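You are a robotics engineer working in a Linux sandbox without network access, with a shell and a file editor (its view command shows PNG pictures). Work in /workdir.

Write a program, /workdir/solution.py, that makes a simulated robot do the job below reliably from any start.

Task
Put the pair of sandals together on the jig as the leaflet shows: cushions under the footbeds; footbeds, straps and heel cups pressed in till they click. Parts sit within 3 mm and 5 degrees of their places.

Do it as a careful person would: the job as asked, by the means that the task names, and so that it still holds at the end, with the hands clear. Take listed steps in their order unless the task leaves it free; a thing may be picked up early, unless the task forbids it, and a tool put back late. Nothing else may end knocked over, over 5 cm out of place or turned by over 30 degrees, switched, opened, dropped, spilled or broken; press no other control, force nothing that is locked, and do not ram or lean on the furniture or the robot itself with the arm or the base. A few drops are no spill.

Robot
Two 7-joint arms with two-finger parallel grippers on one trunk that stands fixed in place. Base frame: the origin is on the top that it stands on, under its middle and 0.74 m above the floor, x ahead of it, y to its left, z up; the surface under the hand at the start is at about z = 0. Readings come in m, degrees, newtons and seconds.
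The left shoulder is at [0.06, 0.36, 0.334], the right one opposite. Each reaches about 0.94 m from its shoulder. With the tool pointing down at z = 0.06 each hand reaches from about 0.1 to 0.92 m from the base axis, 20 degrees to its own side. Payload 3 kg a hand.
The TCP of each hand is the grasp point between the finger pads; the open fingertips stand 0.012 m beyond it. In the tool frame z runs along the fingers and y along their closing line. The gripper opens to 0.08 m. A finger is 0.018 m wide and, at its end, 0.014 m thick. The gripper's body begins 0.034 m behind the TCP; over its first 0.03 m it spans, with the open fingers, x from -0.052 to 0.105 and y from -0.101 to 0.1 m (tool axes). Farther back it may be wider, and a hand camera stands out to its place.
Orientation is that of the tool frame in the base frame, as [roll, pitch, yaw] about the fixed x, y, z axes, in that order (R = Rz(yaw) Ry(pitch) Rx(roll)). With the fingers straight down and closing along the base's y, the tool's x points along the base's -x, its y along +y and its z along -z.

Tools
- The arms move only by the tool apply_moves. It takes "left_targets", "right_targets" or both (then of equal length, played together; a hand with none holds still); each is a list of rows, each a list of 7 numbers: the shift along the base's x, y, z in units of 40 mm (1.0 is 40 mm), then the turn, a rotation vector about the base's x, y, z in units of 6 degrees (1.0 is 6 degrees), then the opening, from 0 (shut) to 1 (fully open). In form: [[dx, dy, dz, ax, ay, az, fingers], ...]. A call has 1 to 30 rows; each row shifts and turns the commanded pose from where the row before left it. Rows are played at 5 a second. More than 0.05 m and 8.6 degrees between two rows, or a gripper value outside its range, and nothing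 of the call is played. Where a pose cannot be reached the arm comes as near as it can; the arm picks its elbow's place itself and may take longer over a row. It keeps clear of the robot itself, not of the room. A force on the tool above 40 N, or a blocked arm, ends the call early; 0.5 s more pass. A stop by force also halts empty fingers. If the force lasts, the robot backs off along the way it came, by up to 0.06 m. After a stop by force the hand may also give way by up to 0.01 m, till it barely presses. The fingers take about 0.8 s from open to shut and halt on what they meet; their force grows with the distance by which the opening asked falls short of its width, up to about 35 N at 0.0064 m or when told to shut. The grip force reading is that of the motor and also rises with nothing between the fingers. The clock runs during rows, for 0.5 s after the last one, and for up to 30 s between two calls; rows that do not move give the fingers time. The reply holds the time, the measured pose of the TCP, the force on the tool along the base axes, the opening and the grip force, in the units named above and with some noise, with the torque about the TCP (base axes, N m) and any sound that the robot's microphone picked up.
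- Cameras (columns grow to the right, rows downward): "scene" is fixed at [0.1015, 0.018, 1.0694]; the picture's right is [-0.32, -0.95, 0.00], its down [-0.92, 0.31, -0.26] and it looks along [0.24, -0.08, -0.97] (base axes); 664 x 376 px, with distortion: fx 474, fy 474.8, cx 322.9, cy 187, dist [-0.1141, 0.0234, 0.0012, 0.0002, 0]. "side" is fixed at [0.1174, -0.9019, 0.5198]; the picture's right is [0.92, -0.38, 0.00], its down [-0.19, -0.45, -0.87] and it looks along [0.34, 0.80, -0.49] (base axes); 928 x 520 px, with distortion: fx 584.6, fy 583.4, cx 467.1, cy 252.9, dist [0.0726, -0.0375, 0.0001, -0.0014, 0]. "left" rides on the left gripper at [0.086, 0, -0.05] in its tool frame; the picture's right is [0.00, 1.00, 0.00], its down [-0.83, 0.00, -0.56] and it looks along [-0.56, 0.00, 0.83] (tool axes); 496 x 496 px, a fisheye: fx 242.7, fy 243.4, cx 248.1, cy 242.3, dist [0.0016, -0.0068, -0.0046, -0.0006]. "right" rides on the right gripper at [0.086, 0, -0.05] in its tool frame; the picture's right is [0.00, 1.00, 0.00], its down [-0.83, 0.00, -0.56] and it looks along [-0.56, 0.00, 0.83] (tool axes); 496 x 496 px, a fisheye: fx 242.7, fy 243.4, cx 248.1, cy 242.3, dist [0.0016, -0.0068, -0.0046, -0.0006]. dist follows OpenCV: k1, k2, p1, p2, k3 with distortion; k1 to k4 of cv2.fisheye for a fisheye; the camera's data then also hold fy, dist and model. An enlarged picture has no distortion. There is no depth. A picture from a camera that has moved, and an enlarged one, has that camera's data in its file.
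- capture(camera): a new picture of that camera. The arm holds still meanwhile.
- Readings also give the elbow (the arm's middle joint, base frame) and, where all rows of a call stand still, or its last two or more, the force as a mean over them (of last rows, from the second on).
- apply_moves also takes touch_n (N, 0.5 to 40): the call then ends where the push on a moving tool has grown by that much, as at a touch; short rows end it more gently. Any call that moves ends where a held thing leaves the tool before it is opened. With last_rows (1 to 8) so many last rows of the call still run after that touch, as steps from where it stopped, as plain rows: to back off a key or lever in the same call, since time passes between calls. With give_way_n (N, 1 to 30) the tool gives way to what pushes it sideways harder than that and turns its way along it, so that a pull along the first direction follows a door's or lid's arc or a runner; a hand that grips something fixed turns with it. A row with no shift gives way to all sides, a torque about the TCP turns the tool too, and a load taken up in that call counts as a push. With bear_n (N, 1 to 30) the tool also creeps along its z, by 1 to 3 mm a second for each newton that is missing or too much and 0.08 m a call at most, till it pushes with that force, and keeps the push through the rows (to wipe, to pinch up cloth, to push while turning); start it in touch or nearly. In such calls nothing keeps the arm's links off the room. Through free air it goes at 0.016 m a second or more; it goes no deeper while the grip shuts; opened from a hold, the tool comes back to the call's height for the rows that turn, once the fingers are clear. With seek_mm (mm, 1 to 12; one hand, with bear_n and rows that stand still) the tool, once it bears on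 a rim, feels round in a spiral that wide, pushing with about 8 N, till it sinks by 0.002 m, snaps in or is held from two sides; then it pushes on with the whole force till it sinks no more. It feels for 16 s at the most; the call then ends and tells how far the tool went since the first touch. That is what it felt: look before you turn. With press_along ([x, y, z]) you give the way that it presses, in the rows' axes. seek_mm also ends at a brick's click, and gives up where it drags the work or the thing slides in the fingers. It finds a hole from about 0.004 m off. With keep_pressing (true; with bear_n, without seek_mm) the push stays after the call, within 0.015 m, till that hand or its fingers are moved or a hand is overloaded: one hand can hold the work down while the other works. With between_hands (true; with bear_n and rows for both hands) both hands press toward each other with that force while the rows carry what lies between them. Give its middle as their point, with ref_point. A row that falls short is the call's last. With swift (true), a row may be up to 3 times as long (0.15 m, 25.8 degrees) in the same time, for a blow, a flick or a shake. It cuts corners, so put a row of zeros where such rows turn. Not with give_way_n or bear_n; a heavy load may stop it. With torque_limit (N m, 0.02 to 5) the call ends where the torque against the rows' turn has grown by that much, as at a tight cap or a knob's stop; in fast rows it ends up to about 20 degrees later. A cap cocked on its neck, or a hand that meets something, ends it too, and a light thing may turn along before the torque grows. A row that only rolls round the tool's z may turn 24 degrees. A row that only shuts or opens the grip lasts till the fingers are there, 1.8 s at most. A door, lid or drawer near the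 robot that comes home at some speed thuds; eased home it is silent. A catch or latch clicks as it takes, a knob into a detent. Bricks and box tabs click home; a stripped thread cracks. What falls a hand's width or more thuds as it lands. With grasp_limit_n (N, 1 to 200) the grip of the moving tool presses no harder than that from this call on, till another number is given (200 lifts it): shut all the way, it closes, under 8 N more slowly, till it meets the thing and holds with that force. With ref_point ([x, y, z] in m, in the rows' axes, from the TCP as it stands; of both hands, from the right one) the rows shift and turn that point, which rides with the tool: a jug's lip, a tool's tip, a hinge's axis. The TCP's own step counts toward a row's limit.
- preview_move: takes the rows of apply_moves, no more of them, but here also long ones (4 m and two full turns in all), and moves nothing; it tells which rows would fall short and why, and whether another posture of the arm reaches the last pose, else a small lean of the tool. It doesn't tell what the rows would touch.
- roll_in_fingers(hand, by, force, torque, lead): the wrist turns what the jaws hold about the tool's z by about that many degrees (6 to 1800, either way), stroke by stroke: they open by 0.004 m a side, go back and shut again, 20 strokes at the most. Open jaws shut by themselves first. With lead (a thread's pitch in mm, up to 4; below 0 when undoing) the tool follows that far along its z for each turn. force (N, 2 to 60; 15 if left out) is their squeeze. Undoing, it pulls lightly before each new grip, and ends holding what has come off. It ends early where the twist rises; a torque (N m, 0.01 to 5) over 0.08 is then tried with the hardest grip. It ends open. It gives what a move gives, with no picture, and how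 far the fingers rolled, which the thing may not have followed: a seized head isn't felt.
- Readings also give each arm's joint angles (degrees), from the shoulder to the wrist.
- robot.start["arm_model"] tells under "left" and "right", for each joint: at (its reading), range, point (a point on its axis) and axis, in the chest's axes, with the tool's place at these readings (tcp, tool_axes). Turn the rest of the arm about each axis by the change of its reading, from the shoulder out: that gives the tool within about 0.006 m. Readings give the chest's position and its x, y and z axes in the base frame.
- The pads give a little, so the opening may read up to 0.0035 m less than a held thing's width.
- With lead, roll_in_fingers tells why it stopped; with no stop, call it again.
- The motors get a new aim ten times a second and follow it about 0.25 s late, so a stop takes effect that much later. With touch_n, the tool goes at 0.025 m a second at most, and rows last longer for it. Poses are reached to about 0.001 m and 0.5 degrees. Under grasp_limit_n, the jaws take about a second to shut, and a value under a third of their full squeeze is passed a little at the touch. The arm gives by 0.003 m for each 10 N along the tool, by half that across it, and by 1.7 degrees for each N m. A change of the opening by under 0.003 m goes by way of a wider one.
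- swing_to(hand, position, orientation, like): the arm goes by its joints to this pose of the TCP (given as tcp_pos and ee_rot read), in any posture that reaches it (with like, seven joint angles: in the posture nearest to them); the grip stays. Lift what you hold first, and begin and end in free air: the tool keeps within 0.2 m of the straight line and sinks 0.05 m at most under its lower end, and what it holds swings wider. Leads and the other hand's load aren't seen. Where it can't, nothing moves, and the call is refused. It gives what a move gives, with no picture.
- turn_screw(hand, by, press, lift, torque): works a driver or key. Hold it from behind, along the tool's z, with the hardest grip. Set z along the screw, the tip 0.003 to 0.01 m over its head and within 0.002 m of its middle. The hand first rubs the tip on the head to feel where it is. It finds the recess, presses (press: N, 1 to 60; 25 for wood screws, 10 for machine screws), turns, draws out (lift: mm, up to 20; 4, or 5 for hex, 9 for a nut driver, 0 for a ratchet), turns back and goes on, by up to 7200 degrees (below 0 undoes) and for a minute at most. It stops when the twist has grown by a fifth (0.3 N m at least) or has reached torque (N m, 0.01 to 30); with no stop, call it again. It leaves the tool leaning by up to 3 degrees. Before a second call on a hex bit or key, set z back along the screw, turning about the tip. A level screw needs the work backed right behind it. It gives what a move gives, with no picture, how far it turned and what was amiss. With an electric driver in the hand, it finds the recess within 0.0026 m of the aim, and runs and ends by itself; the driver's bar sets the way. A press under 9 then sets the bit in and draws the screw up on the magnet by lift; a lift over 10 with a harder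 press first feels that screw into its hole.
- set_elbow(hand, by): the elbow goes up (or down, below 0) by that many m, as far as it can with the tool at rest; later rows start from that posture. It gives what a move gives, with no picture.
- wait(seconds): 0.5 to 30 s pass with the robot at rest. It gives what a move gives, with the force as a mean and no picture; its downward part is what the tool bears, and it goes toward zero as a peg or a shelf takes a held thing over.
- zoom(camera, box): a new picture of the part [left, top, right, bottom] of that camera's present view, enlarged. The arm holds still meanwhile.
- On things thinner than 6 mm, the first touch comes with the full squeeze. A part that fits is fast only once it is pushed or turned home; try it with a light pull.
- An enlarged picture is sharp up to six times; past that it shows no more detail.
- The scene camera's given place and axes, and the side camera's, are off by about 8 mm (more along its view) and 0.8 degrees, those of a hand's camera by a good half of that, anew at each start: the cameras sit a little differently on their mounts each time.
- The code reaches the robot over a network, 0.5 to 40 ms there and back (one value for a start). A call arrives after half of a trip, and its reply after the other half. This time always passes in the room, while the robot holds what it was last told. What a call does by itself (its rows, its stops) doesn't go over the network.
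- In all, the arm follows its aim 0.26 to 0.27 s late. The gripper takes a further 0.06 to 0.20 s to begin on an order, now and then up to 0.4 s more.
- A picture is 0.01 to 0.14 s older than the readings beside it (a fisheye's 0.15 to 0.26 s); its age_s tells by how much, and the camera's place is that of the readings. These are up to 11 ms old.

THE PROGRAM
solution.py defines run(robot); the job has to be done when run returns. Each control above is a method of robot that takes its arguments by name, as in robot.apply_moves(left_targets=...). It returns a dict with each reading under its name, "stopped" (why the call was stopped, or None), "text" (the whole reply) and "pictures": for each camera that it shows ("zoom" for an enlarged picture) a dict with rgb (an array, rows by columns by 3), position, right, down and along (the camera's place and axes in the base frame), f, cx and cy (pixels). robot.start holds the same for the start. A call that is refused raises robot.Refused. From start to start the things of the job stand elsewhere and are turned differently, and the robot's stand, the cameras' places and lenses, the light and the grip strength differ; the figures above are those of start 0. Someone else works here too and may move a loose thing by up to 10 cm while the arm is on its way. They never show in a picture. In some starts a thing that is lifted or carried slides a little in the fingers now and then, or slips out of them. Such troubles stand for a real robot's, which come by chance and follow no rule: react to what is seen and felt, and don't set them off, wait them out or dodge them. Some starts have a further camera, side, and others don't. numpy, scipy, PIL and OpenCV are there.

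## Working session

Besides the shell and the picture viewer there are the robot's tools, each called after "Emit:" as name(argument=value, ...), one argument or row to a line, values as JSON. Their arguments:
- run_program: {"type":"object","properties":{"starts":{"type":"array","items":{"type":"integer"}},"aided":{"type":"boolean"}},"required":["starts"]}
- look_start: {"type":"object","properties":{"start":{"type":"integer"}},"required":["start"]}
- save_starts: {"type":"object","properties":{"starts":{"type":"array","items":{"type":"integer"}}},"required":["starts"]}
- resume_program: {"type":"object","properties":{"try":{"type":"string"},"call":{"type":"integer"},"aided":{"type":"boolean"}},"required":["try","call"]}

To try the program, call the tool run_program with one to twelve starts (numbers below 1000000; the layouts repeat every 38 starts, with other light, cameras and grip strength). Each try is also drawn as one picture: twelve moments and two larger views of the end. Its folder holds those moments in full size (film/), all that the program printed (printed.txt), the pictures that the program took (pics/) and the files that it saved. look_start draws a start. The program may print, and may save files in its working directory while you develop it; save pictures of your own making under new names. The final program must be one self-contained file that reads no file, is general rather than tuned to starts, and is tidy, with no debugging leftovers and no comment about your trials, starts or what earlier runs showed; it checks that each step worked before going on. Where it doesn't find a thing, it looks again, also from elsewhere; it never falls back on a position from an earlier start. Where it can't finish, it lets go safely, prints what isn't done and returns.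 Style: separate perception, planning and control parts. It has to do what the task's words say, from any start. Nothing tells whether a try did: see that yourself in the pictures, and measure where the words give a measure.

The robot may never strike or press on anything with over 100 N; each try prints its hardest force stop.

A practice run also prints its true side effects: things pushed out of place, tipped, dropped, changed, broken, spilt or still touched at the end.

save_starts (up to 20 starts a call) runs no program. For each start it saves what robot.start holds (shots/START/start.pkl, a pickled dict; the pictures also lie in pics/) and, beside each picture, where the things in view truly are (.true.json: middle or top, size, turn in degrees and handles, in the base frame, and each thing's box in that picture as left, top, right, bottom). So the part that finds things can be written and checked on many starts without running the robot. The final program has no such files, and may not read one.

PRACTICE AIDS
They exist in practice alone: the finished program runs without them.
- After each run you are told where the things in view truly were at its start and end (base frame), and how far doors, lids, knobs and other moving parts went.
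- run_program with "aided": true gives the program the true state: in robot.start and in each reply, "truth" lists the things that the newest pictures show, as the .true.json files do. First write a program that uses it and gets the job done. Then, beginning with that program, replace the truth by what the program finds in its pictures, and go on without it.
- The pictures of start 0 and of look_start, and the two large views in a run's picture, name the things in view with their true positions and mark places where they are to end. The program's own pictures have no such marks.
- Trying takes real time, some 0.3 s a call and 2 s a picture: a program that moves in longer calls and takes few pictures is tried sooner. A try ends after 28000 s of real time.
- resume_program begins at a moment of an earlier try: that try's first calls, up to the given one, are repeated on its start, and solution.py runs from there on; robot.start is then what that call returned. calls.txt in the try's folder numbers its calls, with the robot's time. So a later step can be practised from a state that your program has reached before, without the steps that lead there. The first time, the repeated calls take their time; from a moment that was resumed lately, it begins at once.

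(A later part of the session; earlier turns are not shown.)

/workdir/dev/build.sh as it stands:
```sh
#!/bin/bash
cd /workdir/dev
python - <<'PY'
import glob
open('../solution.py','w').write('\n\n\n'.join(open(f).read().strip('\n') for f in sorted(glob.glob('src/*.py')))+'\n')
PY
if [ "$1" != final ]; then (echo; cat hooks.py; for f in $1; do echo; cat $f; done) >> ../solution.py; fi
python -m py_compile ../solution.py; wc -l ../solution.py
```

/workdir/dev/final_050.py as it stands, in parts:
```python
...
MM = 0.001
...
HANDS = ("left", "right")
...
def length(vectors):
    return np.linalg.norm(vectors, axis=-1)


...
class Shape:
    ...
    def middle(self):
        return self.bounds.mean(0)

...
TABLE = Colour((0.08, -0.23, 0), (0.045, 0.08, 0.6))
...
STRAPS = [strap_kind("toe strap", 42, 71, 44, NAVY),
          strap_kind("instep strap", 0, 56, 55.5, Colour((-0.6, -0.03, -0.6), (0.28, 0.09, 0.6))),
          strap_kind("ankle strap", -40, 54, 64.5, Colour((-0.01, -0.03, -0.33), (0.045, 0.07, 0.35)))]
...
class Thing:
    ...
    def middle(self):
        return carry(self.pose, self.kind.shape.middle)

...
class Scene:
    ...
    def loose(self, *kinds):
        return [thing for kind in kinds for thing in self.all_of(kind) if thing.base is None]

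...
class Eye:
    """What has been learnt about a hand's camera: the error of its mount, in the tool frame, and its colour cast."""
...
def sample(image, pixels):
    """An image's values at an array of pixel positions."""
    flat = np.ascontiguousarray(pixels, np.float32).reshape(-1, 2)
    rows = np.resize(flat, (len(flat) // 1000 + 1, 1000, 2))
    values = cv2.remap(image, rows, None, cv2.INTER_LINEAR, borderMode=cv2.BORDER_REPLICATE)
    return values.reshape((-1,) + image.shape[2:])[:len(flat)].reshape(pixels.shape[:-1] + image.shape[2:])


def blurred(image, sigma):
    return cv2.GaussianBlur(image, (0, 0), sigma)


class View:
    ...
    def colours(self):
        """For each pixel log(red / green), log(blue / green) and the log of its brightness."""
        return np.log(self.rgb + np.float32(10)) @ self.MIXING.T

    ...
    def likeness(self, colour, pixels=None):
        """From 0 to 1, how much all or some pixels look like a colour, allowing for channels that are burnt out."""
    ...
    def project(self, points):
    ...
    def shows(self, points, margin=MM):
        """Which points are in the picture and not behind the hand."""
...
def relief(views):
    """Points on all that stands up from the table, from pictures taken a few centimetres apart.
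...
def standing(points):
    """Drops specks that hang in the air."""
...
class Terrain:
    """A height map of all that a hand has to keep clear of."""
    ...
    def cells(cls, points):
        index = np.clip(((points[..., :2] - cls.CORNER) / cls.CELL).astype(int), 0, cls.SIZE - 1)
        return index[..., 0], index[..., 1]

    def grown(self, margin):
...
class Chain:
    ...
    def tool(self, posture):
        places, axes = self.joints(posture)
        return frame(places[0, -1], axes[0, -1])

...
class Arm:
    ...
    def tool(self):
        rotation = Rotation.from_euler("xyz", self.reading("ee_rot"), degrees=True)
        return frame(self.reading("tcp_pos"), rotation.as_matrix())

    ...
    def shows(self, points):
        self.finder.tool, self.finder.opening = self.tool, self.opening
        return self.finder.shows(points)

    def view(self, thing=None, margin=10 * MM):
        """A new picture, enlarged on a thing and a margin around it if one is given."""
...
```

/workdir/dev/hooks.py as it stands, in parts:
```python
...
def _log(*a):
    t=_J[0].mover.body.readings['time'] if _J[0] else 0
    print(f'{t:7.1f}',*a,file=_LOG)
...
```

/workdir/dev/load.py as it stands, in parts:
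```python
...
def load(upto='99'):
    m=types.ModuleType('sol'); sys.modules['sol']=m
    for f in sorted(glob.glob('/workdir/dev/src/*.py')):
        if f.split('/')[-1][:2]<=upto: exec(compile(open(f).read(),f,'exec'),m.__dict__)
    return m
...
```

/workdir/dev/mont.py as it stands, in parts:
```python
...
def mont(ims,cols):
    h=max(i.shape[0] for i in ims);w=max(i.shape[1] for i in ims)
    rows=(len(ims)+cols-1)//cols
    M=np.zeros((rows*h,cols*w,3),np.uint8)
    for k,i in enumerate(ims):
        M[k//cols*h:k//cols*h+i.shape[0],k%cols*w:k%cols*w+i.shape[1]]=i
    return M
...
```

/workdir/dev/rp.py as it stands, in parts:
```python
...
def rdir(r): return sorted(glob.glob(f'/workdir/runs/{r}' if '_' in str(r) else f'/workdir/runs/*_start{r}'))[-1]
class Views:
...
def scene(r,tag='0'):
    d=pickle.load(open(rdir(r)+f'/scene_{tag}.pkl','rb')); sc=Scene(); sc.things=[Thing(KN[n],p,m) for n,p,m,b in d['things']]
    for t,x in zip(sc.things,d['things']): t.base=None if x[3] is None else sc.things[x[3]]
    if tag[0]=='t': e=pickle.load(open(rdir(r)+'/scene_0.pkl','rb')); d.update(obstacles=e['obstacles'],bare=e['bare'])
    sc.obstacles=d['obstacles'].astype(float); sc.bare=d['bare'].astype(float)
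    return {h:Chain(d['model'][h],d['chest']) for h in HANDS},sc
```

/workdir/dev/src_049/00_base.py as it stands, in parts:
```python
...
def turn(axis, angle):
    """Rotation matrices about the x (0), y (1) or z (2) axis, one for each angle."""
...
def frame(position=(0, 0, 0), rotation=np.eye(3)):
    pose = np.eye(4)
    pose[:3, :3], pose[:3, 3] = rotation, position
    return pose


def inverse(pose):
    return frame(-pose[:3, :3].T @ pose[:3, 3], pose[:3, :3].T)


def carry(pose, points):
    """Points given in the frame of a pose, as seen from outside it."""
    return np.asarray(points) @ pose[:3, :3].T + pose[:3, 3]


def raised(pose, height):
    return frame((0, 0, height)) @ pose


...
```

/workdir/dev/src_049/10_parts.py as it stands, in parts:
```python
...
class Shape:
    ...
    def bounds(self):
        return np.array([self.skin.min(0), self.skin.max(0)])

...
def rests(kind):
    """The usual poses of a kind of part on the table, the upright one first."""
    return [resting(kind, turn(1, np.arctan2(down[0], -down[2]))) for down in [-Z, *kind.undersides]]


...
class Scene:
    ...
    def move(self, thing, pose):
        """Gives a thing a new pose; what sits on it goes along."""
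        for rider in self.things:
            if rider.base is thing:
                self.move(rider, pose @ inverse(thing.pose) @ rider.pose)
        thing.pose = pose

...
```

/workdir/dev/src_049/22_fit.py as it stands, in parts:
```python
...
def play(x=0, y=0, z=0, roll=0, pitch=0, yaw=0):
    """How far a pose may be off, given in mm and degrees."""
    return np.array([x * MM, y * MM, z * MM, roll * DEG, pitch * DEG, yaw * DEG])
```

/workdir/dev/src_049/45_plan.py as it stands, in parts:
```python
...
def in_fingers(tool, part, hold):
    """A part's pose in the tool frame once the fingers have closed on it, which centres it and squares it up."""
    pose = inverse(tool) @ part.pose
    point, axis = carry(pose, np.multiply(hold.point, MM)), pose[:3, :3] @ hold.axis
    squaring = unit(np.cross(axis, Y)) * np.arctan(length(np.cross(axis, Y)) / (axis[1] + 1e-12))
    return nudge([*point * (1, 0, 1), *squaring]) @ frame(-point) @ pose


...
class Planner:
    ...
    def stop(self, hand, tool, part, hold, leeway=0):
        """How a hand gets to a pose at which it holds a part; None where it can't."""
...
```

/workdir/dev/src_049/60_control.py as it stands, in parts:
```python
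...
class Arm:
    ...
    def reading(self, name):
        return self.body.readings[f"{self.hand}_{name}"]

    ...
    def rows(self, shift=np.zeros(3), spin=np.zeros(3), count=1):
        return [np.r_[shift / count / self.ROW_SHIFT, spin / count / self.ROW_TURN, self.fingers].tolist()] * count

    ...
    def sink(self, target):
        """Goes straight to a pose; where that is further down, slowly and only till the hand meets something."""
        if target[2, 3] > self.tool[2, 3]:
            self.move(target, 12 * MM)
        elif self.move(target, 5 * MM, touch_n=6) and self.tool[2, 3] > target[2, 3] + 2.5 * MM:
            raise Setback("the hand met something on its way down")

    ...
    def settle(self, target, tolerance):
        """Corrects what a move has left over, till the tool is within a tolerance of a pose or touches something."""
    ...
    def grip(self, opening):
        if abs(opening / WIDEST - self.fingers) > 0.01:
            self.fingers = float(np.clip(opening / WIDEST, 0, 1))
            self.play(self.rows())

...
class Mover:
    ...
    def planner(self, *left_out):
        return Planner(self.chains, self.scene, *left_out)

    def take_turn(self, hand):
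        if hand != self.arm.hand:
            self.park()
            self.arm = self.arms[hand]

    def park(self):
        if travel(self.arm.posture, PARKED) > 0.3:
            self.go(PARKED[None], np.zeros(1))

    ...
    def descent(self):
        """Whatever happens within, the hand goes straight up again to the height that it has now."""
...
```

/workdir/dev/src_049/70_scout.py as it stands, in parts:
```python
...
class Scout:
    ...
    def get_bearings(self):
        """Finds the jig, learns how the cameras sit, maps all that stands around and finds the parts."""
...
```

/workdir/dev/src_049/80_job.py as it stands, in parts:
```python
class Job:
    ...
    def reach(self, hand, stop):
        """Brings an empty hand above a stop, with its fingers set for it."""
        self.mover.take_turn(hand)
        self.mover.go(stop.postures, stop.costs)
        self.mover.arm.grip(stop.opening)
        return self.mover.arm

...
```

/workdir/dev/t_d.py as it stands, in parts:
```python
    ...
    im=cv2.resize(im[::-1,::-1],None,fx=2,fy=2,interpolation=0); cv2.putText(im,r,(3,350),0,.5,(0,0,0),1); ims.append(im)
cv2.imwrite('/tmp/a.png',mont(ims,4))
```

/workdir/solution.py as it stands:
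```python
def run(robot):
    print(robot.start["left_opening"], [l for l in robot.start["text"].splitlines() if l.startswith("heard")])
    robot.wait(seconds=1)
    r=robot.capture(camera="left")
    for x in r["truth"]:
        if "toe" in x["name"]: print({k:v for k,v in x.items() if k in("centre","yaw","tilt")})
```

Emit:
resume_program(
  try="050_start208",
  call=431,
  aided=true,
)

```text
start 208: the program ran to its end; ended at 481 s after 2 calls; force stops 0; side effects: none; picture: runs/053_start208/film.png
truly, at the start (base frame, m): sandal jig middle [0.269, -0.226, 0.016], turned -89.0 degrees; left sandal sole middle [0.325, -0.062, 0.014], turned 0.0 degrees; heel cushion middle [0.233, 0.129, 0.005], turned -70.0 degrees; ball cushion middle [0.491, -0.055, 0.005], turned 45.0 degrees; right sandal sole middle [0.327, -0.4, 0.014], turned 1.0 degrees; heel cushion middle [0.477, -0.428, 0.005], turned 85.0 degrees; ball cushion middle [0.465, -0.56, 0.005], turned 21.0 degrees; left footbed middle [0.135, 0.07, 0.004], turned 109.0 degrees; toe strap middle [0.663, 0.035, 0.022], turned -48.0 degrees; instep strap middle [0.376, 0.034, 0.028], turned 147.0 degrees; ankle strap middle [0.502, -0.126, 0.032], turned -22.0 degrees; heel cup middle [0.489, 0.141, 0.026], turned -101.0 degrees; right footbed middle [0.331, -0.52, 0.004], turned -4.0 degrees; toe strap middle [0.531, -0.551, 0.022], turned -173.0 degrees; instep strap middle [0.155, -0.625, 0.028], turned -165.0 degrees; ankle strap middle [0.493, -0.318, 0.032], turned 20.0 degrees
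truly, at the end (base frame, m): sandal jig middle [0.269, -0.226, 0.016], turned -89.0 degrees; left sandal sole middle [0.277, -0.17, 0.035], turned 1.0 degrees; right sandal sole middle [0.279, -0.282, 0.035], turned 1.0 degrees; left footbed middle [0.277, -0.17, 0.045], turned 1.0 degrees; toe strap middle [0.71, -0.002, 0.01], turned -91.0 degrees; instep strap middle [0.376, 0.034, 0.028], turned 147.0 degrees; ankle strap middle [0.502, -0.126, 0.032], turned -22.0 degrees; heel cup middle [0.489, 0.141, 0.026], turned -101.0 degrees; right footbed middle [0.279, -0.282, 0.045], turned 1.0 degrees; toe strap middle [0.531, -0.551, 0.022], turned -173.0 degrees; instep strap middle [0.155, -0.625, 0.028], turned -165.0 degrees; ankle strap middle [0.493, -0.318, 0.032], turned 20.0 degrees; heel cup middle [0.397, -0.603, 0.026], turned 88.0 degrees; wing nut middle [0.473, 0.22, 0.01], turned 0.0 degrees; wing nut middle [0.473, 0.28, 0.01], turned 0.0 degrees; leaflet middle [0.643, -0.232, 0.133], turned -91.0 degrees
0.0002 []
{'centre': [0.71, -0.002, 0.01], 'yaw': -91.0, 'tilt': 89}
{'centre': [0.531, -0.551, 0.022], 'yaw': -173.0, 'tilt': 0}
```

```bash
cd /workdir/dev; cp final_050.py ../solution.py; cat > t_e.py <<'E'
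from t_plan import *
import sys,os
def groups_of(r):
    V=Views(r); d=pickle.load(open(rdir(r)+'/scene_0.pkl','rb')); G=[]; eyes={}
    for h in HANDS: eyes[h]=Eye(); eyes[h].correction,eyes[h].cast=d['eyes'][h]
    t1=float(next(l for l in open(rdir(r)+'/dev.txt') if ' calibrate ' in l).split()[0])
    fs=[i+1 for i,x in enumerate(V.D) if x['distortion'] is not None and x['time']<=t1+.01]
    vs=[]
    for i in fs:
        v=V[i]; v.eye=eyes[v.hand]
        if not vs or length(vs[-1].tool[:3,3]-v.tool[:3,3])>.01: vs.append(v)
    return [vs[i:i+3] for i in range(0,len(vs),3)]
def raw(r):
    f=f'/tmp/raw_{r}.npy'
    if not os.path.exists(f): np.save(f,np.concatenate([relief(g) for g in groups_of(r)]))
    return np.load(f)
if __name__=='__main__':
    for r in sys.argv[1:]: t=time.time(); print(r,len(groups_of(r)),len(raw(r)),round(time.time()-t))
E
(OMP_NUM_THREADS=1 python t_e.py 052_start208 052_start94 052_start132 042_start56 &  OMP_NUM_THREADS=1 python t_e.py 052_start145 052_start107 052_start183 032_start31; wait)
cat > t_f.py <<'E'
from t_e import *
def plain_table(view):
    b=blurred(view.colours[...,2],0.6); k=np.ones((5,5),np.uint8)
    contrast=cv2.morphologyEx(b,cv2.MORPH_GRADIENT,k)
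    return np.float32((cv2.erode(blurred(view.likeness(TABLE),1),k[:3,:3])>0.4)&(contrast<TH))
TH=float(os.environ.get('TH',.12))
ims=[]
for r in sys.argv[1:]:
    ch,sc=scene(r); G=groups_of(r); P=standing(raw(r))
    votes=sum(v.shows(P)&(sample(plain_table(v),v.project(P))>.9) for g in G for v in g)
    part=max(sc.loose(STRAPS[0]),key=lambda p:p.middle[0])
    print(r,[(votes>=n).mean().round(3) for n in (1,2,3)])
    T=Terrain(np.r_[P[votes<2],part.skin]); H=T.grown(2*MM); H0=Terrain(P).grown(2*MM)
    i0,j0=T.cells(np.array([.42,part.middle[1]-.16])); h=H[i0:i0+180,j0:j0+210]; h0=H0[i0:i0+180,j0:j0+210]
    im=cv2.applyColorMap(np.uint8(np.clip(h/.3,0,1)**.6*255),cv2.COLORMAP_TURBO); im[h==0]=255; im[h0>h+.01]=(255,0,255)
    im=cv2.resize(im[::-1,::-1],None,fx=2,fy=2,interpolation=0); cv2.putText(im,r,(3,350),0,.5,(0,0,0),1); ims.append(im)
cv2.imwrite('/tmp/a.png',mont(ims,4))
E
python t_f.py 052_start208 052_start94 052_start132 042_start56 052_start145 052_start107 052_start183 032_start31
```

```text
052_start208 5 63051 5
052_start94 5 62254 5
052_start132 5 62012 5
042_start56 5 60674 5
052_start145 5 59983 5
052_start107 5 62119 5
052_start183 5 63963 5
032_start31 5 60674 5
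052_start208 [np.float64(0.142), np.float64(0.111), np.float64(0.09)]
052_start94 [np.float64(0.087), np.float64(0.06), np.float64(0.042)]
052_start132 [np.float64(0.113), np.float64(0.08), np.float64(0.058)]
042_start56 [np.float64(0.095), np.float64(0.064), np.float64(0.046)]
052_start145 [np.float64(0.092), np.float64(0.062), np.float64(0.043)]
052_start107 [np.float64(0.109), np.float64(0.077), np.float64(0.054)]
052_start183 [np.float64(0.136), np.float64(0.105), np.float64(0.084)]
032_start31 [np.float64(0.085), np.float64(0.058), np.float64(0.042)]
```

View /tmp/a.png

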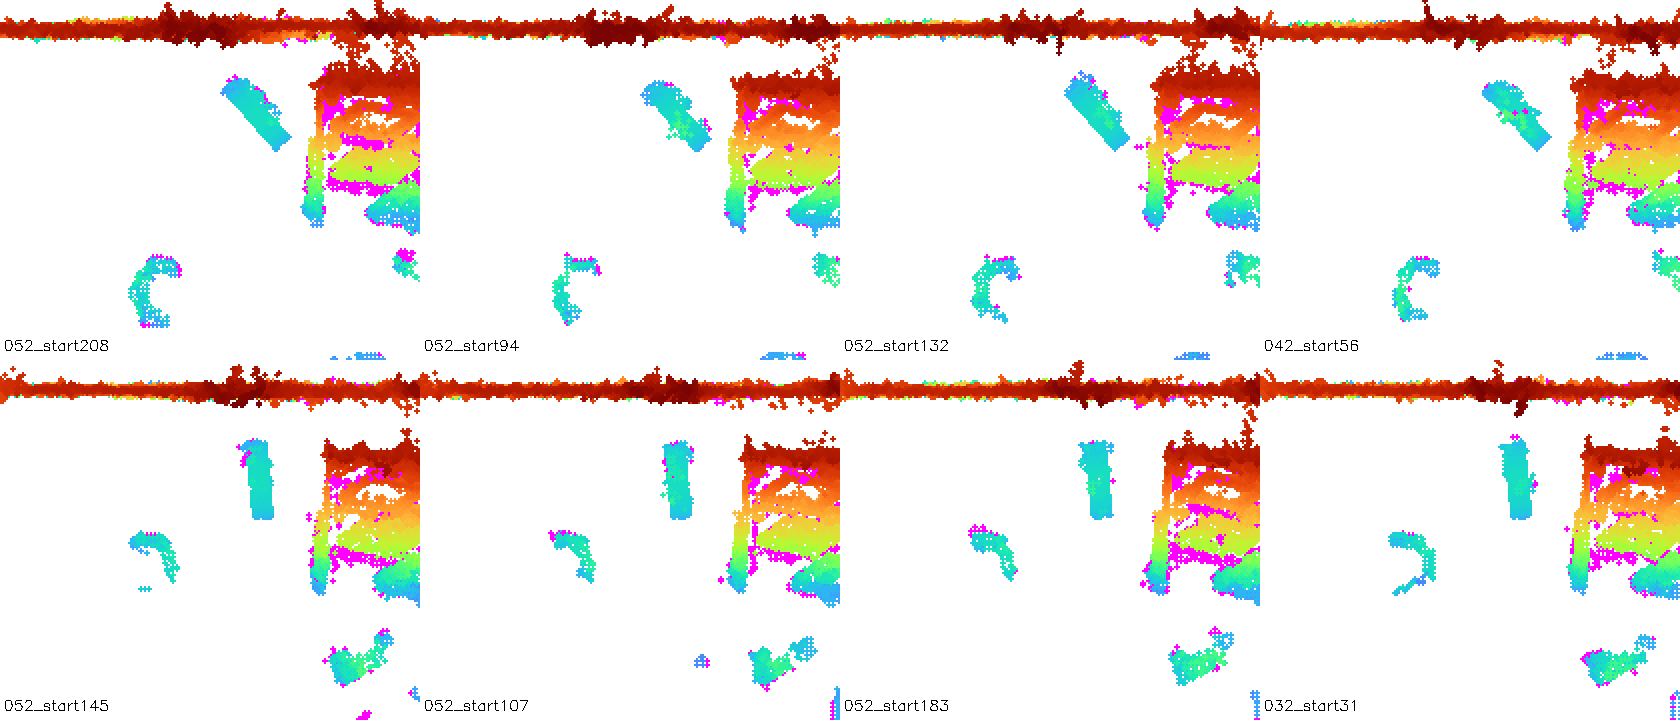

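```bash
cd /workdir/dev; cat > t_f.py <<'E'
from t_plan import *
import sys,os
R,N=float(os.environ.get('R',.012)),int(os.environ.get('N',40))
ims=[]
for r in sys.argv[1:]:
    ch,sc=scene(r); P=sc.obstacles[sc.obstacles[:,2]<1]
    t=time.time(); n=cKDTree(P).query_ball_point(P,R,return_length=True); print(r,np.percentile(n,[5,25,50,75]),(n<N).mean(),time.time()-t)
    part=max(sc.loose(STRAPS[0]),key=lambda p:p.middle[0])
    T=Terrain(np.r_[P[n>=N],part.skin]); H=T.grown(4*MM); H0=Terrain(P).grown(4*MM)
    i0,j0=T.cells(np.array([.42,part.middle[1]-.16])); h=H[i0:i0+180,j0:j0+210]; h0=H0[i0:i0+180,j0:j0+210]
    im=cv2.applyColorMap(np.uint8(np.clip(h/.3,0,1)**.6*255),cv2.COLORMAP_TURBO); im[h==0]=255; im[h0>h+.015]=(255,0,255)
    im=cv2.resize(im[::-1,::-1],None,fx=2,fy=2,interpolation=0); cv2.putText(im,r,(3,350),0,.5,(0,0,0),1); ims.append(im)
cv2.imwrite('/tmp/a.png',mont(ims,4))
E
N=35 python t_f.py 052_start208 052_start94 052_start132 042_start56 052_start145 052_start107 052_start183 032_start31
```

```text
052_start208 [ 16.  40.  72. 113.] 0.20320791944482242 0.19482421875
052_start94 [ 16.  40.  73. 110.] 0.198356504212104 0.1902618408203125
052_start132 [ 16.  41.  74. 111.] 0.1950179180141596 0.18114399909973145
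042_start56 [ 16.  40.  71. 106.] 0.20508703887435736 0.1714785099029541
052_start145 [ 15.  39.  70. 108.] 0.21501959155667105 0.17067694664001465
052_start107 [ 15.  39.  71. 111.] 0.20924406809561613 0.19127178192138672
052_start183 [ 15.  38.  70. 109.] 0.21855525028479528 0.20968413352966309
032_start31 [ 16.  39.  72. 111.] 0.20902633707233026 0.19330239295959473
```

View /tmp/a.png

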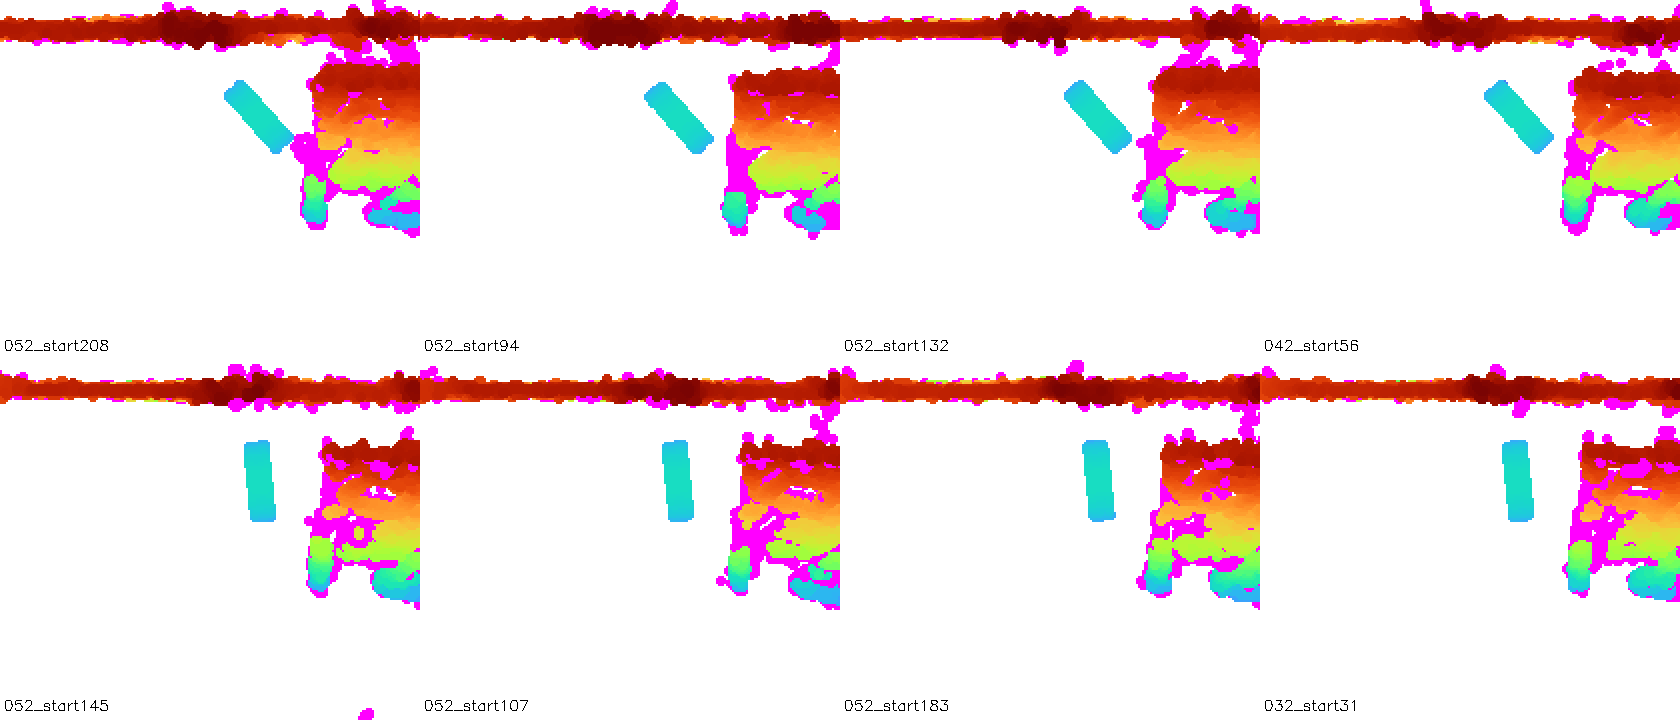

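```bash
cd /workdir/dev; cat > askexp.py <<'E'
def _work(self):
    mover,sc=self.mover,self.scene
    mover.take_turn(HANDS[1]); mover.park(); self.scout.get_bearings()
    mover.park(); mover.body.ask('capture',camera='scene')
    rnd=np.random.default_rng(int(sc.things[0].middle[0]*1e6)); out=open('ask.jsonl','w',buffering=1)
    def true(part):
        L=[t for t in _TRUTH[0] if t['name']==part.kind.name]
        t=min(L,key=lambda t:length(part.middle-t['centre']),default=None)
        return t if t and length((part.middle-t['centre'])[:2])<.15 else None
    def update(part):
        t=true(part)
        if t is None: return False
        R=turn(2,t['yaw']*DEG); part.pose=frame((*t['centre'][:2],0),R)@rests(part.kind)[int(t['tilt']>20)]
        return t['tilt']<3
    for part in sorted(sc.loose(*STRAPS),key=lambda p:p.middle[1]):
        k=part.kind; half=k.shape.bounds[1,1]/MM
        holds=[h for h in k.holds[4:] if h.width==16]; holds=[holds[3]]*3+[holds[2],holds[1]]+[Hold((0,half-4,10),X,16,4,FLIMSY)]*3
        for trial in range(9):
            if time.time()-_T0>900: return
            P=mover.planner(part); hi=rnd.integers(len(holds)); hold=holds[hi]; stop=None
            for _ in range(400):
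                low=hi>=5
                tilt,skew,roll=rnd.uniform(-1,1,3)*DEG*(50,60,8 if low else 20); sweep=rnd.uniform(-1,1)*(27 if low else 14); rise=rnd.uniform(4,14) if low else rnd.uniform(-6,8)
                axis=part.pose[:3,0]*rnd.choice([-1,1]); level=np.transpose([np.cross(axis,-Z),axis,-Z])@turn(2,skew)@turn(0,roll)
                tool=frame(carry(part.pose,np.multiply(hold.point,MM))+level@np.array([0,sweep,-rise])*MM,level@turn(1,tilt))
                gape=2*abs(sweep)+22*abs(roll)+(16+18*abs(np.sin(skew)))/np.cos(skew)-16
                if gape>57: continue
                h=hold._replace(axis=part.pose[:3,:3].T@axis,gape=gape)
                hand='left' if part.middle[1]>.1 else 'right'
                if stop:=P.stop(hand,tool,part,h): break
            if not stop: continue
            try:
                arm=self.reach(hand,stop); arm.settle(raised(tool,stop.lift),1.5*MM)
                if true(part) is None: arm.view()
                t=true(part)
                if t is None: break
                if length(part.middle-t['centre'])>2.5*MM:
                    if update(part): continue
                    break
                soft=bool(rnd.integers(2)); inh=in_fingers(tool,part,h); before=part.middle
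                with mover.descent():
                    arm.sink(tool); arm.settle(tool,.7*MM); pre=true(part)['tilt']
                    if soft:
                        arm.fingers=0.; arm.play(arm.rows(),grasp_limit_n=3); op0=arm.opening; arm.play(arm.rows(),grasp_limit_n=200)
                    else: arm.grip(0); op0=arm.opening
                    op=arm.opening; gf=arm.reading('grasp_force'); arm.move(raised(tool,.025)); t=true(part)
                    inward=float(np.sign(-(part.pose[:3,1])@level[:,0]))
                    print(json.dumps(dict(kind=k.name,hi=int(hi),tilt=tilt/DEG,skew=skew/DEG,roll=roll/DEG,sweep=sweep,rise=rise,soft=soft,pre=pre,op0=op0,op=op,gf=gf,op2=arm.opening,inward=inward,t=t and dict(c=t['centre'],tilt=t['tilt']),before=before.tolist(),rel=(inverse(part.pose)@tool).tolist())),file=out)
                    if arm.opening>.003:
                        pose=tool@inh; flat=frame(pose[:3,3]*(1,1,0),turn(2,np.arctan2(pose[1,0],pose[0,0])))@inverse(inh)
                        arm.move(raised(flat,.02)); arm.move(raised(flat,-.003),3*MM,touch_n=3)
                    arm.grip(.04)
            except Setback as s: _log('x',s)
            if not update(part): break
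Job.work=_work
Job.wind_up=lambda self: None
E
./build.sh askexp.py
```

```text
2523 ../solution.py
```

Emit:
run_program(
  starts=[0,1,2,3,4,6,7,8],
  aided=true,
)

```text
start 0: the program ran to its end; ended at 357 s after 261 calls; force stops 0; side effects: none; picture: runs/054_start0/film.png
truly, at the start (base frame, m): sandal jig middle [0.335, -0.09, 0.016], turned -90.0 degrees; left sandal sole middle [0.351, 0.092, 0.014], turned -1.0 degrees; heel cushion middle [0.515, 0.325, 0.005], turned -83.0 degrees; ball cushion middle [0.605, 0.22, 0.005], turned -118.0 degrees; right sandal sole middle [0.325, -0.268, 0.014], turned 0.0 degrees; heel cushion middle [0.161, -0.178, 0.005], turned 100.0 degrees; ball cushion middle [0.262, -0.463, 0.005], turned 172.0 degrees; left footbed middle [0.334, 0.223, 0.004], turned 5.0 degrees; toe strap middle [0.19, 0.181, 0.022], turned -132.0 degrees; instep strap middle [0.508, 0.158, 0.028], turned 178.0 degrees; ankle strap middle [0.499, -0.057, 0.032], turned 4.0 degrees; heel cup middle [0.448, 0.303, 0.026], turned 69.0 degrees; right footbed middle [0.267, -0.384, 0.004], turned 6.0 degrees; toe strap middle [0.44, -0.452, 0.022], turned 104.0 degrees; instep strap middle [0.541, -0.412, 0.028], turned -115.0 degrees; ankle strap middle [0.497, -0.129, 0.032], turned -19.0 degrees
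truly, at the end (base frame, m): sandal jig middle [0.335, -0.09, 0.016], turned -90.0 degrees; left sandal sole middle [0.351, 0.092, 0.014], turned -1.0 degrees; heel cushion middle [0.515, 0.325, 0.005], turned -83.0 degrees; ball cushion middle [0.605, 0.22, 0.005], turned -118.0 degrees; right sandal sole middle [0.325, -0.268, 0.014], turned 0.0 degrees; heel cushion middle [0.161, -0.178, 0.005], turned 100.0 degrees; ball cushion middle [0.262, -0.463, 0.005], turned 172.0 degrees; left footbed middle [0.334, 0.223, 0.004], turned 5.0 degrees; toe strap middle [0.168, 0.17, 0.008], turned 21.0 degrees; instep strap middle [0.528, 0.178, 0.008], turned 177.0 degrees; ankle strap middle [0.482, -0.042, 0.008], turned 135.0 degrees; heel cup middle [0.448, 0.303, 0.026], turned 69.0 degrees; right footbed middle [0.267, -0.384, 0.004], turned 6.0 degrees; toe strap middle [0.419, -0.46, 0.008], turned 34.0 degrees; instep strap middle [0.517, -0.426, 0.008], turned -81.0 degrees; ankle strap middle [0.481, -0.112, 0.008], turned -20.0 degrees

start 1: the program ran to its end; ended at 371 s after 260 calls; force stops 0; side effects: none; picture: runs/054_start1/film.png
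truly, at the start (base frame, m): sandal jig middle [0.335, -0.39, 0.016], turned -90.0 degrees; left sandal sole middle [0.333, -0.214, 0.014], turned -1.0 degrees; heel cushion middle [0.258, -0.055, 0.005], turned -15.0 degrees; ball cushion middle [0.503, -0.05, 0.005], turned -38.0 degrees; right sandal sole middle [0.285, -0.575, 0.014], turned 5.0 degrees; heel cushion middle [0.354, -0.762, 0.005], turned -133.0 degrees; ball cushion middle [0.141, -0.672, 0.005], turned -12.0 degrees; left footbed middle [0.335, -0.122, 0.004], turned 0.0 degrees; toe strap middle [0.501, 0.013, 0.022], turned -101.0 degrees; instep strap middle [0.426, -0.061, 0.028], turned 92.0 degrees; ankle strap middle [0.489, -0.296, 0.032], turned 13.0 degrees; heel cup middle [0.517, -0.12, 0.026], turned 24.0 degrees; right footbed middle [0.465, -0.707, 0.004], turned 95.0 degrees; toe strap middle [0.278, -0.738, 0.022], turned 1.0 degrees; instep strap middle [0.495, -0.565, 0.028], turned -11.0 degrees; ankle strap middle [0.437, -0.56, 0.032], turned 8.0 degrees
truly, at the end (base frame, m): sandal jig middle [0.335, -0.39, 0.016], turned -90.0 degrees; left sandal sole middle [0.333, -0.214, 0.014], turned -1.0 degrees; heel cushion middle [0.258, -0.055, 0.005], turned -15.0 degrees; ball cushion middle [0.503, -0.05, 0.005], turned -38.0 degrees; right sandal sole middle [0.285, -0.575, 0.014], turned 5.0 degrees; heel cushion middle [0.354, -0.762, 0.005], turned -133.0 degrees; ball cushion middle [0.141, -0.672, 0.005], turned -12.0 degrees; left footbed middle [0.335, -0.123, 0.004], turned 0.0 degrees; toe strap middle [0.505, 0.029, 0.008], turned -80.0 degrees; instep strap middle [0.447, -0.078, 0.008], turned 134.0 degrees; ankle strap middle [0.496, -0.344, 0.008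], turned -80.0 degrees; heel cup middle [0.517, -0.12, 0.026], turned 24.0 degrees; right footbed middle [0.465, -0.707, 0.004], turned 95.0 degrees; toe strap middle [0.311, -0.725, 0.008], turned -156.0 degrees; instep strap middle [0.51, -0.576, 0.008], turned -99.0 degrees; ankle strap middle [0.45, -0.576, 0.008], turned 124.0 degrees

start 2: the program ran to its end; ended at 330 s after 244 calls; force stops 0; side effects: none; picture: runs/054_start2/film.png
truly, at the start (base frame, m): sandal jig middle [0.285, -0.19, 0.016], turned -90.0 degrees; left sandal sole middle [0.278, -0.017, 0.014], turned -3.0 degrees; heel cushion middle [0.404, 0.185, 0.005], turned 35.0 degrees; ball cushion middle [0.145, 0.069, 0.005], turned 120.0 degrees; right sandal sole middle [0.238, -0.359, 0.014], turned 0.0 degrees; heel cushion middle [0.463, -0.478, 0.005], turned 53.0 degrees; ball cushion middle [0.279, -0.569, 0.005], turned -101.0 degrees; left footbed middle [0.276, 0.082, 0.004], turned 0.0 degrees; toe strap middle [0.435, 0.097, 0.022], turned -173.0 degrees; instep strap middle [0.513, 0.161, 0.028], turned 60.0 degrees; ankle strap middle [0.456, -0.18, 0.032], turned -9.0 degrees; heel cup middle [0.309, 0.159, 0.026], turned -35.0 degrees; right footbed middle [0.261, -0.49, 0.004], turned 0.0 degrees; toe strap middle [0.542, -0.404, 0.022], turned 18.0 degrees; instep strap middle [0.441, -0.339, 0.028], turned -10.0 degrees; ankle strap middle [0.445, -0.253, 0.032], turned 3.0 degrees
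truly, at the end (base frame, m): sandal jig middle [0.285, -0.19, 0.016], turned -90.0 degrees; left sandal sole middle [0.278, -0.017, 0.014], turned -3.0 degrees; heel cushion middle [0.404, 0.185, 0.005], turned 35.0 degrees; ball cushion middle [0.145, 0.069, 0.005], turned 120.0 degrees; right sandal sole middle [0.238, -0.359, 0.014], turned 0.0 degrees; heel cushion middle [0.463, -0.478, 0.005], turned 53.0 degrees; ball cushion middle [0.279, -0.569, 0.005], turned -101.0 degrees; left footbed middle [0.276, 0.082, 0.004], turned 0.0 degrees; toe strap middle [0.411, 0.096, 0.008], turned -4.0 degrees; instep strap middle [0.51, 0.145, 0.008], turned -127.0 degrees; ankle strap middle [0.487, -0.163, 0.022], turned 25.0 degrees; heel cup middle [0.309, 0.159, 0.026], turned -35.0 degrees; right footbed middle [0.261, -0.49, 0.004], turned 0.0 degrees; toe strap middle [0.57, -0.397, 0.008], turned -166.0 degrees; instep strap middle [0.465, -0.349, 0.008], turned -25.0 degrees; ankle strap middle [0.418, -0.263, 0.022], turned 0.0 degrees

start 3: the program ran to its end; ended at 401 s after 265 calls; force stops 0; side effects: none; picture: runs/054_start3/film.png
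truly, at the start (base frame, m): sandal jig middle [0.335, 0.01, 0.016], turned -90.0 degrees; left sandal sole middle [0.326, 0.189, 0.014], turned -2.0 degrees; heel cushion middle [0.56, 0.335, 0.005], turned 90.0 degrees; ball cushion middle [0.06, 0.145, 0.005], turned -5.0 degrees; right sandal sole middle [0.322, -0.161, 0.014], turned 1.0 degrees; heel cushion middle [0.473, -0.363, 0.005], turned 51.0 degrees; ball cushion middle [0.413, -0.352, 0.005], turned 71.0 degrees; left footbed middle [0.325, 0.282, 0.004], turned 0.0 degrees; toe strap middle [0.141, 0.212, 0.022], turned -26.0 degrees; instep strap middle [0.345, 0.366, 0.028], turned -44.0 degrees; ankle strap middle [0.491, 0.129, 0.032], turned 7.0 degrees; heel cup middle [0.498, 0.372, 0.026], turned -79.0 degrees; right footbed middle [0.39, -0.267, 0.004], turned 1.0 degrees; toe strap middle [0.557, -0.242, 0.022], turned 74.0 degrees; instep strap middle [0.483, -0.095, 0.028], turned 174.0 degrees; ankle strap middle [0.495, 0.006, 0.032], turned 15.0 degrees
truly, at the end (base frame, m): sandal jig middle [0.282, 0.0, 0.016], turned -89.0 degrees; left sandal sole middle [0.326, 0.189, 0.014], turned -2.0 degrees; heel cushion middle [0.56, 0.335, 0.005], turned 90.0 degrees; ball cushion middle [0.06, 0.145, 0.005], turned -5.0 degrees; right sandal sole middle [0.322, -0.161, 0.014], turned 1.0 degrees; heel cushion middle [0.473, -0.363, 0.005], turned 51.0 degrees; ball cushion middle [0.413, -0.352, 0.005], turned 71.0 degrees; left footbed middle [0.325, 0.282, 0.004], turned 0.0 degrees; toe strap middle [0.138, 0.203, 0.008], turned 17.0 degrees; instep strap middle [0.327, 0.35, 0.008], turned -129.0 degrees; ankle strap middle [0.471, 0.126, 0.008], turned 179.0 degrees;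 heel cup middle [0.498, 0.372, 0.026], turned -79.0 degrees; right footbed middle [0.39, -0.267, 0.004], turned 1.0 degrees; toe strap middle [0.564, -0.23, 0.008], turned 88.0 degrees; instep strap middle [0.491, -0.092, 0.008], turned -164.0 degrees; ankle strap middle [0.505, 0.022, 0.008], turned -8.0 degrees

start 4: the program ran to its end; ended at 357 s after 260 calls; force stops 0; side effects: none; picture: runs/054_start4/film.png
truly, at the start (base frame, m): sandal jig middle [0.285, -0.19, 0.016], turned -90.0 degrees; left sandal sole middle [0.262, -0.009, 0.014], turned -1.0 degrees; heel cushion middle [0.399, -0.046, 0.005], turned -12.0 degrees; ball cushion middle [0.318, 0.183, 0.005], turned -67.0 degrees; right sandal sole middle [0.235, -0.37, 0.014], turned -2.0 degrees; heel cushion middle [0.45, -0.431, 0.005], turned -179.0 degrees; ball cushion middle [0.11, -0.55, 0.005], turned -26.0 degrees; left footbed middle [0.142, 0.134, 0.004], turned 172.0 degrees; toe strap middle [0.398, 0.149, 0.022], turned -143.0 degrees; instep strap middle [0.442, 0.015, 0.028], turned -3.0 degrees; ankle strap middle [0.438, -0.139, 0.032], turned -3.0 degrees; heel cup middle [0.492, 0.114, 0.026], turned 127.0 degrees; right footbed middle [0.257, -0.506, 0.004], turned -5.0 degrees; toe strap middle [0.423, -0.52, 0.022], turned 97.0 degrees; instep strap middle [0.571, -0.551, 0.028], turned 128.0 degrees; ankle strap middle [0.434, -0.264, 0.032], turned 7.0 degrees
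truly, at the end (base frame, m): sandal jig middle [0.282, -0.191, 0.016], turned -92.0 degrees; left sandal sole middle [0.262, -0.009, 0.014], turned -1.0 degrees; heel cushion middle [0.399, -0.046, 0.005], turned -12.0 degrees; ball cushion middle [0.318, 0.183, 0.005], turned -67.0 degrees; right sandal sole middle [0.235, -0.37, 0.014], turned -2.0 degrees; heel cushion middle [0.45, -0.431, 0.005], turned -179.0 degrees; ball cushion middle [0.11, -0.55, 0.005], turned -26.0 degrees; left footbed middle [0.142, 0.134, 0.004], turned 172.0 degrees; toe strap middle [0.421, 0.166, 0.008], turned -114.0 degrees; instep strap middle [0.455, -0.005, 0.008], turned -49.0 degrees; ankle strap middle [0.467, -0.144, 0.02], turned -5.0 degrees; heel cup middle [0.492, 0.114, 0.026], turned 127.0 degrees; right footbed middle [0.257, -0.506, 0.004], turned -5.0 degrees; toe strap middle [0.426, -0.536, 0.008], turned 77.0 degrees; instep strap middle [0.561, -0.546, 0.008], turned 92.0 degrees; ankle strap middle [0.448, -0.274, 0.008], turned 4.0 degrees

start 6: the program ran to its end; ended at 358 s after 254 calls; force stops 0; side effects: none; picture: runs/054_start6/film.png
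truly, at the start (base frame, m): sandal jig middle [0.335, -0.19, 0.016], turned -90.0 degrees; left sandal sole middle [0.345, -0.02, 0.014], turned -2.0 degrees; heel cushion middle [0.107, -0.131, 0.005], turned 10.0 degrees; ball cushion middle [0.381, 0.071, 0.005], turned -134.0 degrees; right sandal sole middle [0.316, -0.365, 0.014], turned -4.0 degrees; heel cushion middle [0.172, -0.166, 0.005], turned 139.0 degrees; ball cushion middle [0.462, -0.519, 0.005], turned -115.0 degrees; left footbed middle [0.244, 0.116, 0.004], turned -3.0 degrees; toe strap middle [0.506, 0.152, 0.022], turned 103.0 degrees; instep strap middle [0.077, -0.052, 0.028], turned -83.0 degrees; ankle strap middle [0.486, -0.082, 0.032], turned 0.0 degrees; heel cup middle [0.433, 0.154, 0.026], turned 167.0 degrees; right footbed middle [0.305, -0.473, 0.004], turned 8.0 degrees; toe strap middle [0.602, -0.503, 0.022], turned 47.0 degrees; instep strap middle [0.467, -0.445, 0.028], turned -14.0 degrees; ankle strap middle [0.492, -0.338, 0.032], turned -16.0 degrees
truly, at the end (base frame, m): sandal jig middle [0.335, -0.19, 0.016], turned -90.0 degrees; left sandal sole middle [0.345, -0.02, 0.014], turned -2.0 degrees; heel cushion middle [0.107, -0.131, 0.005], turned 10.0 degrees; ball cushion middle [0.381, 0.071, 0.005], turned -134.0 degrees; right sandal sole middle [0.316, -0.365, 0.014], turned -4.0 degrees; heel cushion middle [0.172, -0.166, 0.005], turned 139.0 degrees; ball cushion middle [0.462, -0.519, 0.005], turned -115.0 degrees; left footbed middle [0.244, 0.116, 0.004], turned -3.0 degrees; toe strap middle [0.512, 0.13, 0.008], turned -78.0 degrees; instep strap middle [0.053, -0.085, 0.008], turned -132.0 degrees; ankle strap middle [0.493, -0.071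, 0.008], turned -104.0 degrees; heel cup middle [0.433, 0.154, 0.026], turned 167.0 degrees; right footbed middle [0.305, -0.473, 0.004], turned 8.0 degrees; toe strap middle [0.63, -0.489, 0.008], turned -159.0 degrees; instep strap middle [0.476, -0.437, 0.008], turned -136.0 degrees; ankle strap middle [0.494, -0.353, 0.008], turned -9.0 degrees

start 7: the program ran to its end; ended at 399 s after 290 calls; force stops 0; side effects: none; picture: runs/054_start7/film.png
truly, at the start (base frame, m): sandal jig middle [0.335, -0.14, 0.016], turned -90.0 degrees; left sandal sole middle [0.325, 0.038, 0.014], turned 0.0 degrees; heel cushion middle [0.154, 0.25, 0.005], turned -59.0 degrees; ball cushion middle [0.481, 0.141, 0.005], turned -175.0 degrees; right sandal sole middle [0.385, -0.313, 0.014], turned 3.0 degrees; heel cushion middle [0.341, -0.495, 0.005], turned 80.0 degrees; ball cushion middle [0.581, -0.408, 0.005], turned 57.0 degrees; left footbed middle [0.286, 0.164, 0.004], turned -12.0 degrees; toe strap middle [0.479, 0.022, 0.022], turned 53.0 degrees; instep strap middle [0.466, 0.24, 0.028], turned 16.0 degrees; ankle strap middle [0.49, -0.101, 0.032], turned 25.0 degrees; heel cup middle [0.559, 0.248, 0.026], turned 155.0 degrees; right footbed middle [0.286, -0.409, 0.004], turned -1.0 degrees; toe strap middle [0.502, -0.462, 0.022], turned -30.0 degrees; instep strap middle [0.419, -0.511, 0.028], turned -139.0 degrees; ankle strap middle [0.509, -0.185, 0.032], turned 3.0 degrees
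truly, at the end (base frame, m): sandal jig middle [0.335, -0.14, 0.016], turned -90.0 degrees; left sandal sole middle [0.325, 0.038, 0.014], turned 0.0 degrees; heel cushion middle [0.154, 0.25, 0.005], turned -59.0 degrees; ball cushion middle [0.481, 0.141, 0.005], turned -175.0 degrees; right sandal sole middle [0.385, -0.313, 0.014], turned 3.0 degrees; heel cushion middle [0.341, -0.495, 0.005], turned 80.0 degrees; ball cushion middle [0.581, -0.408, 0.005], turned 57.0 degrees; left footbed middle [0.286, 0.164, 0.004], turned -12.0 degrees; toe strap middle [0.461, 0.006, 0.008], turned 116.0 degrees; instep strap middle [0.447, 0.243, 0.008], turned -9.0 degrees; ankle strap middle [0.483, -0.12, 0.019], turned 25.0 degrees; heel cup middle [0.559, 0.248, 0.026], turned 155.0 degrees; right footbed middle [0.286, -0.409, 0.004], turned -1.0 degrees; toe strap middle [0.469, -0.502, 0.008], turned -124.0 degrees; instep strap middle [0.413, -0.543, 0.008], turned 87.0 degrees; ankle strap middle [0.531, -0.192, 0.027], turned 43.0 degrees

start 8: the program ran to its end; ended at 389 s after 269 calls; force stops 0; side effects: none; picture: runs/054_start8/film.png
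truly, at the start (base frame, m): sandal jig middle [0.335, 0.01, 0.016], turned -90.0 degrees; left sandal sole middle [0.349, 0.189, 0.014], turned -1.0 degrees; heel cushion middle [0.645, 0.277, 0.005], turned 52.0 degrees; ball cushion middle [0.358, 0.363, 0.005], turned -87.0 degrees; right sandal sole middle [0.325, -0.168, 0.014], turned 0.0 degrees; heel cushion middle [0.157, -0.288, 0.005], turned -5.0 degrees; ball cushion middle [0.237, -0.305, 0.005], turned 93.0 degrees; left footbed middle [0.326, 0.282, 0.004], turned 0.0 degrees; toe strap middle [0.543, 0.28, 0.022], turned 71.0 degrees; instep strap middle [0.496, -0.115, 0.028], turned 152.0 degrees; ankle strap middle [0.504, 0.133, 0.032], turned -19.0 degrees; heel cup middle [0.462, 0.352, 0.026], turned -22.0 degrees; right footbed middle [0.36, -0.261, 0.004], turned 0.0 degrees; toe strap middle [0.611, -0.322, 0.022], turned -168.0 degrees; instep strap middle [0.415, -0.332, 0.028], turned -75.0 degrees; ankle strap middle [0.51, -0.03, 0.032], turned 9.0 degrees
truly, at the end (base frame, m): sandal jig middle [0.335, 0.01, 0.016], turned -90.0 degrees; left sandal sole middle [0.349, 0.189, 0.014], turned -1.0 degrees; heel cushion middle [0.645, 0.277, 0.005], turned 52.0 degrees; ball cushion middle [0.358, 0.363, 0.005], turned -87.0 degrees; right sandal sole middle [0.325, -0.168, 0.014], turned 0.0 degrees; heel cushion middle [0.157, -0.288, 0.005], turned -5.0 degrees; ball cushion middle [0.237, -0.305, 0.005], turned 93.0 degrees; left footbed middle [0.326, 0.282, 0.004], turned 0.0 degrees; toe strap middle [0.548, 0.292, 0.008], turned 93.0 degrees; instep strap middle [0.495, -0.108, 0.008], turned -179.0 degrees; ankle strap middle [0.472, 0.156, 0.008], turned -118.0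 degrees; heel cup middle [0.462, 0.352, 0.026], turned -22.0 degrees; right footbed middle [0.36, -0.261, 0.004], turned 0.0 degrees; toe strap middle [0.589, -0.312, 0.008], turned -171.0 degrees; instep strap middle [0.413, -0.358, 0.008], turned 79.0 degrees; ankle strap middle [0.494, -0.015, 0.008], turned 171.0 degrees
```

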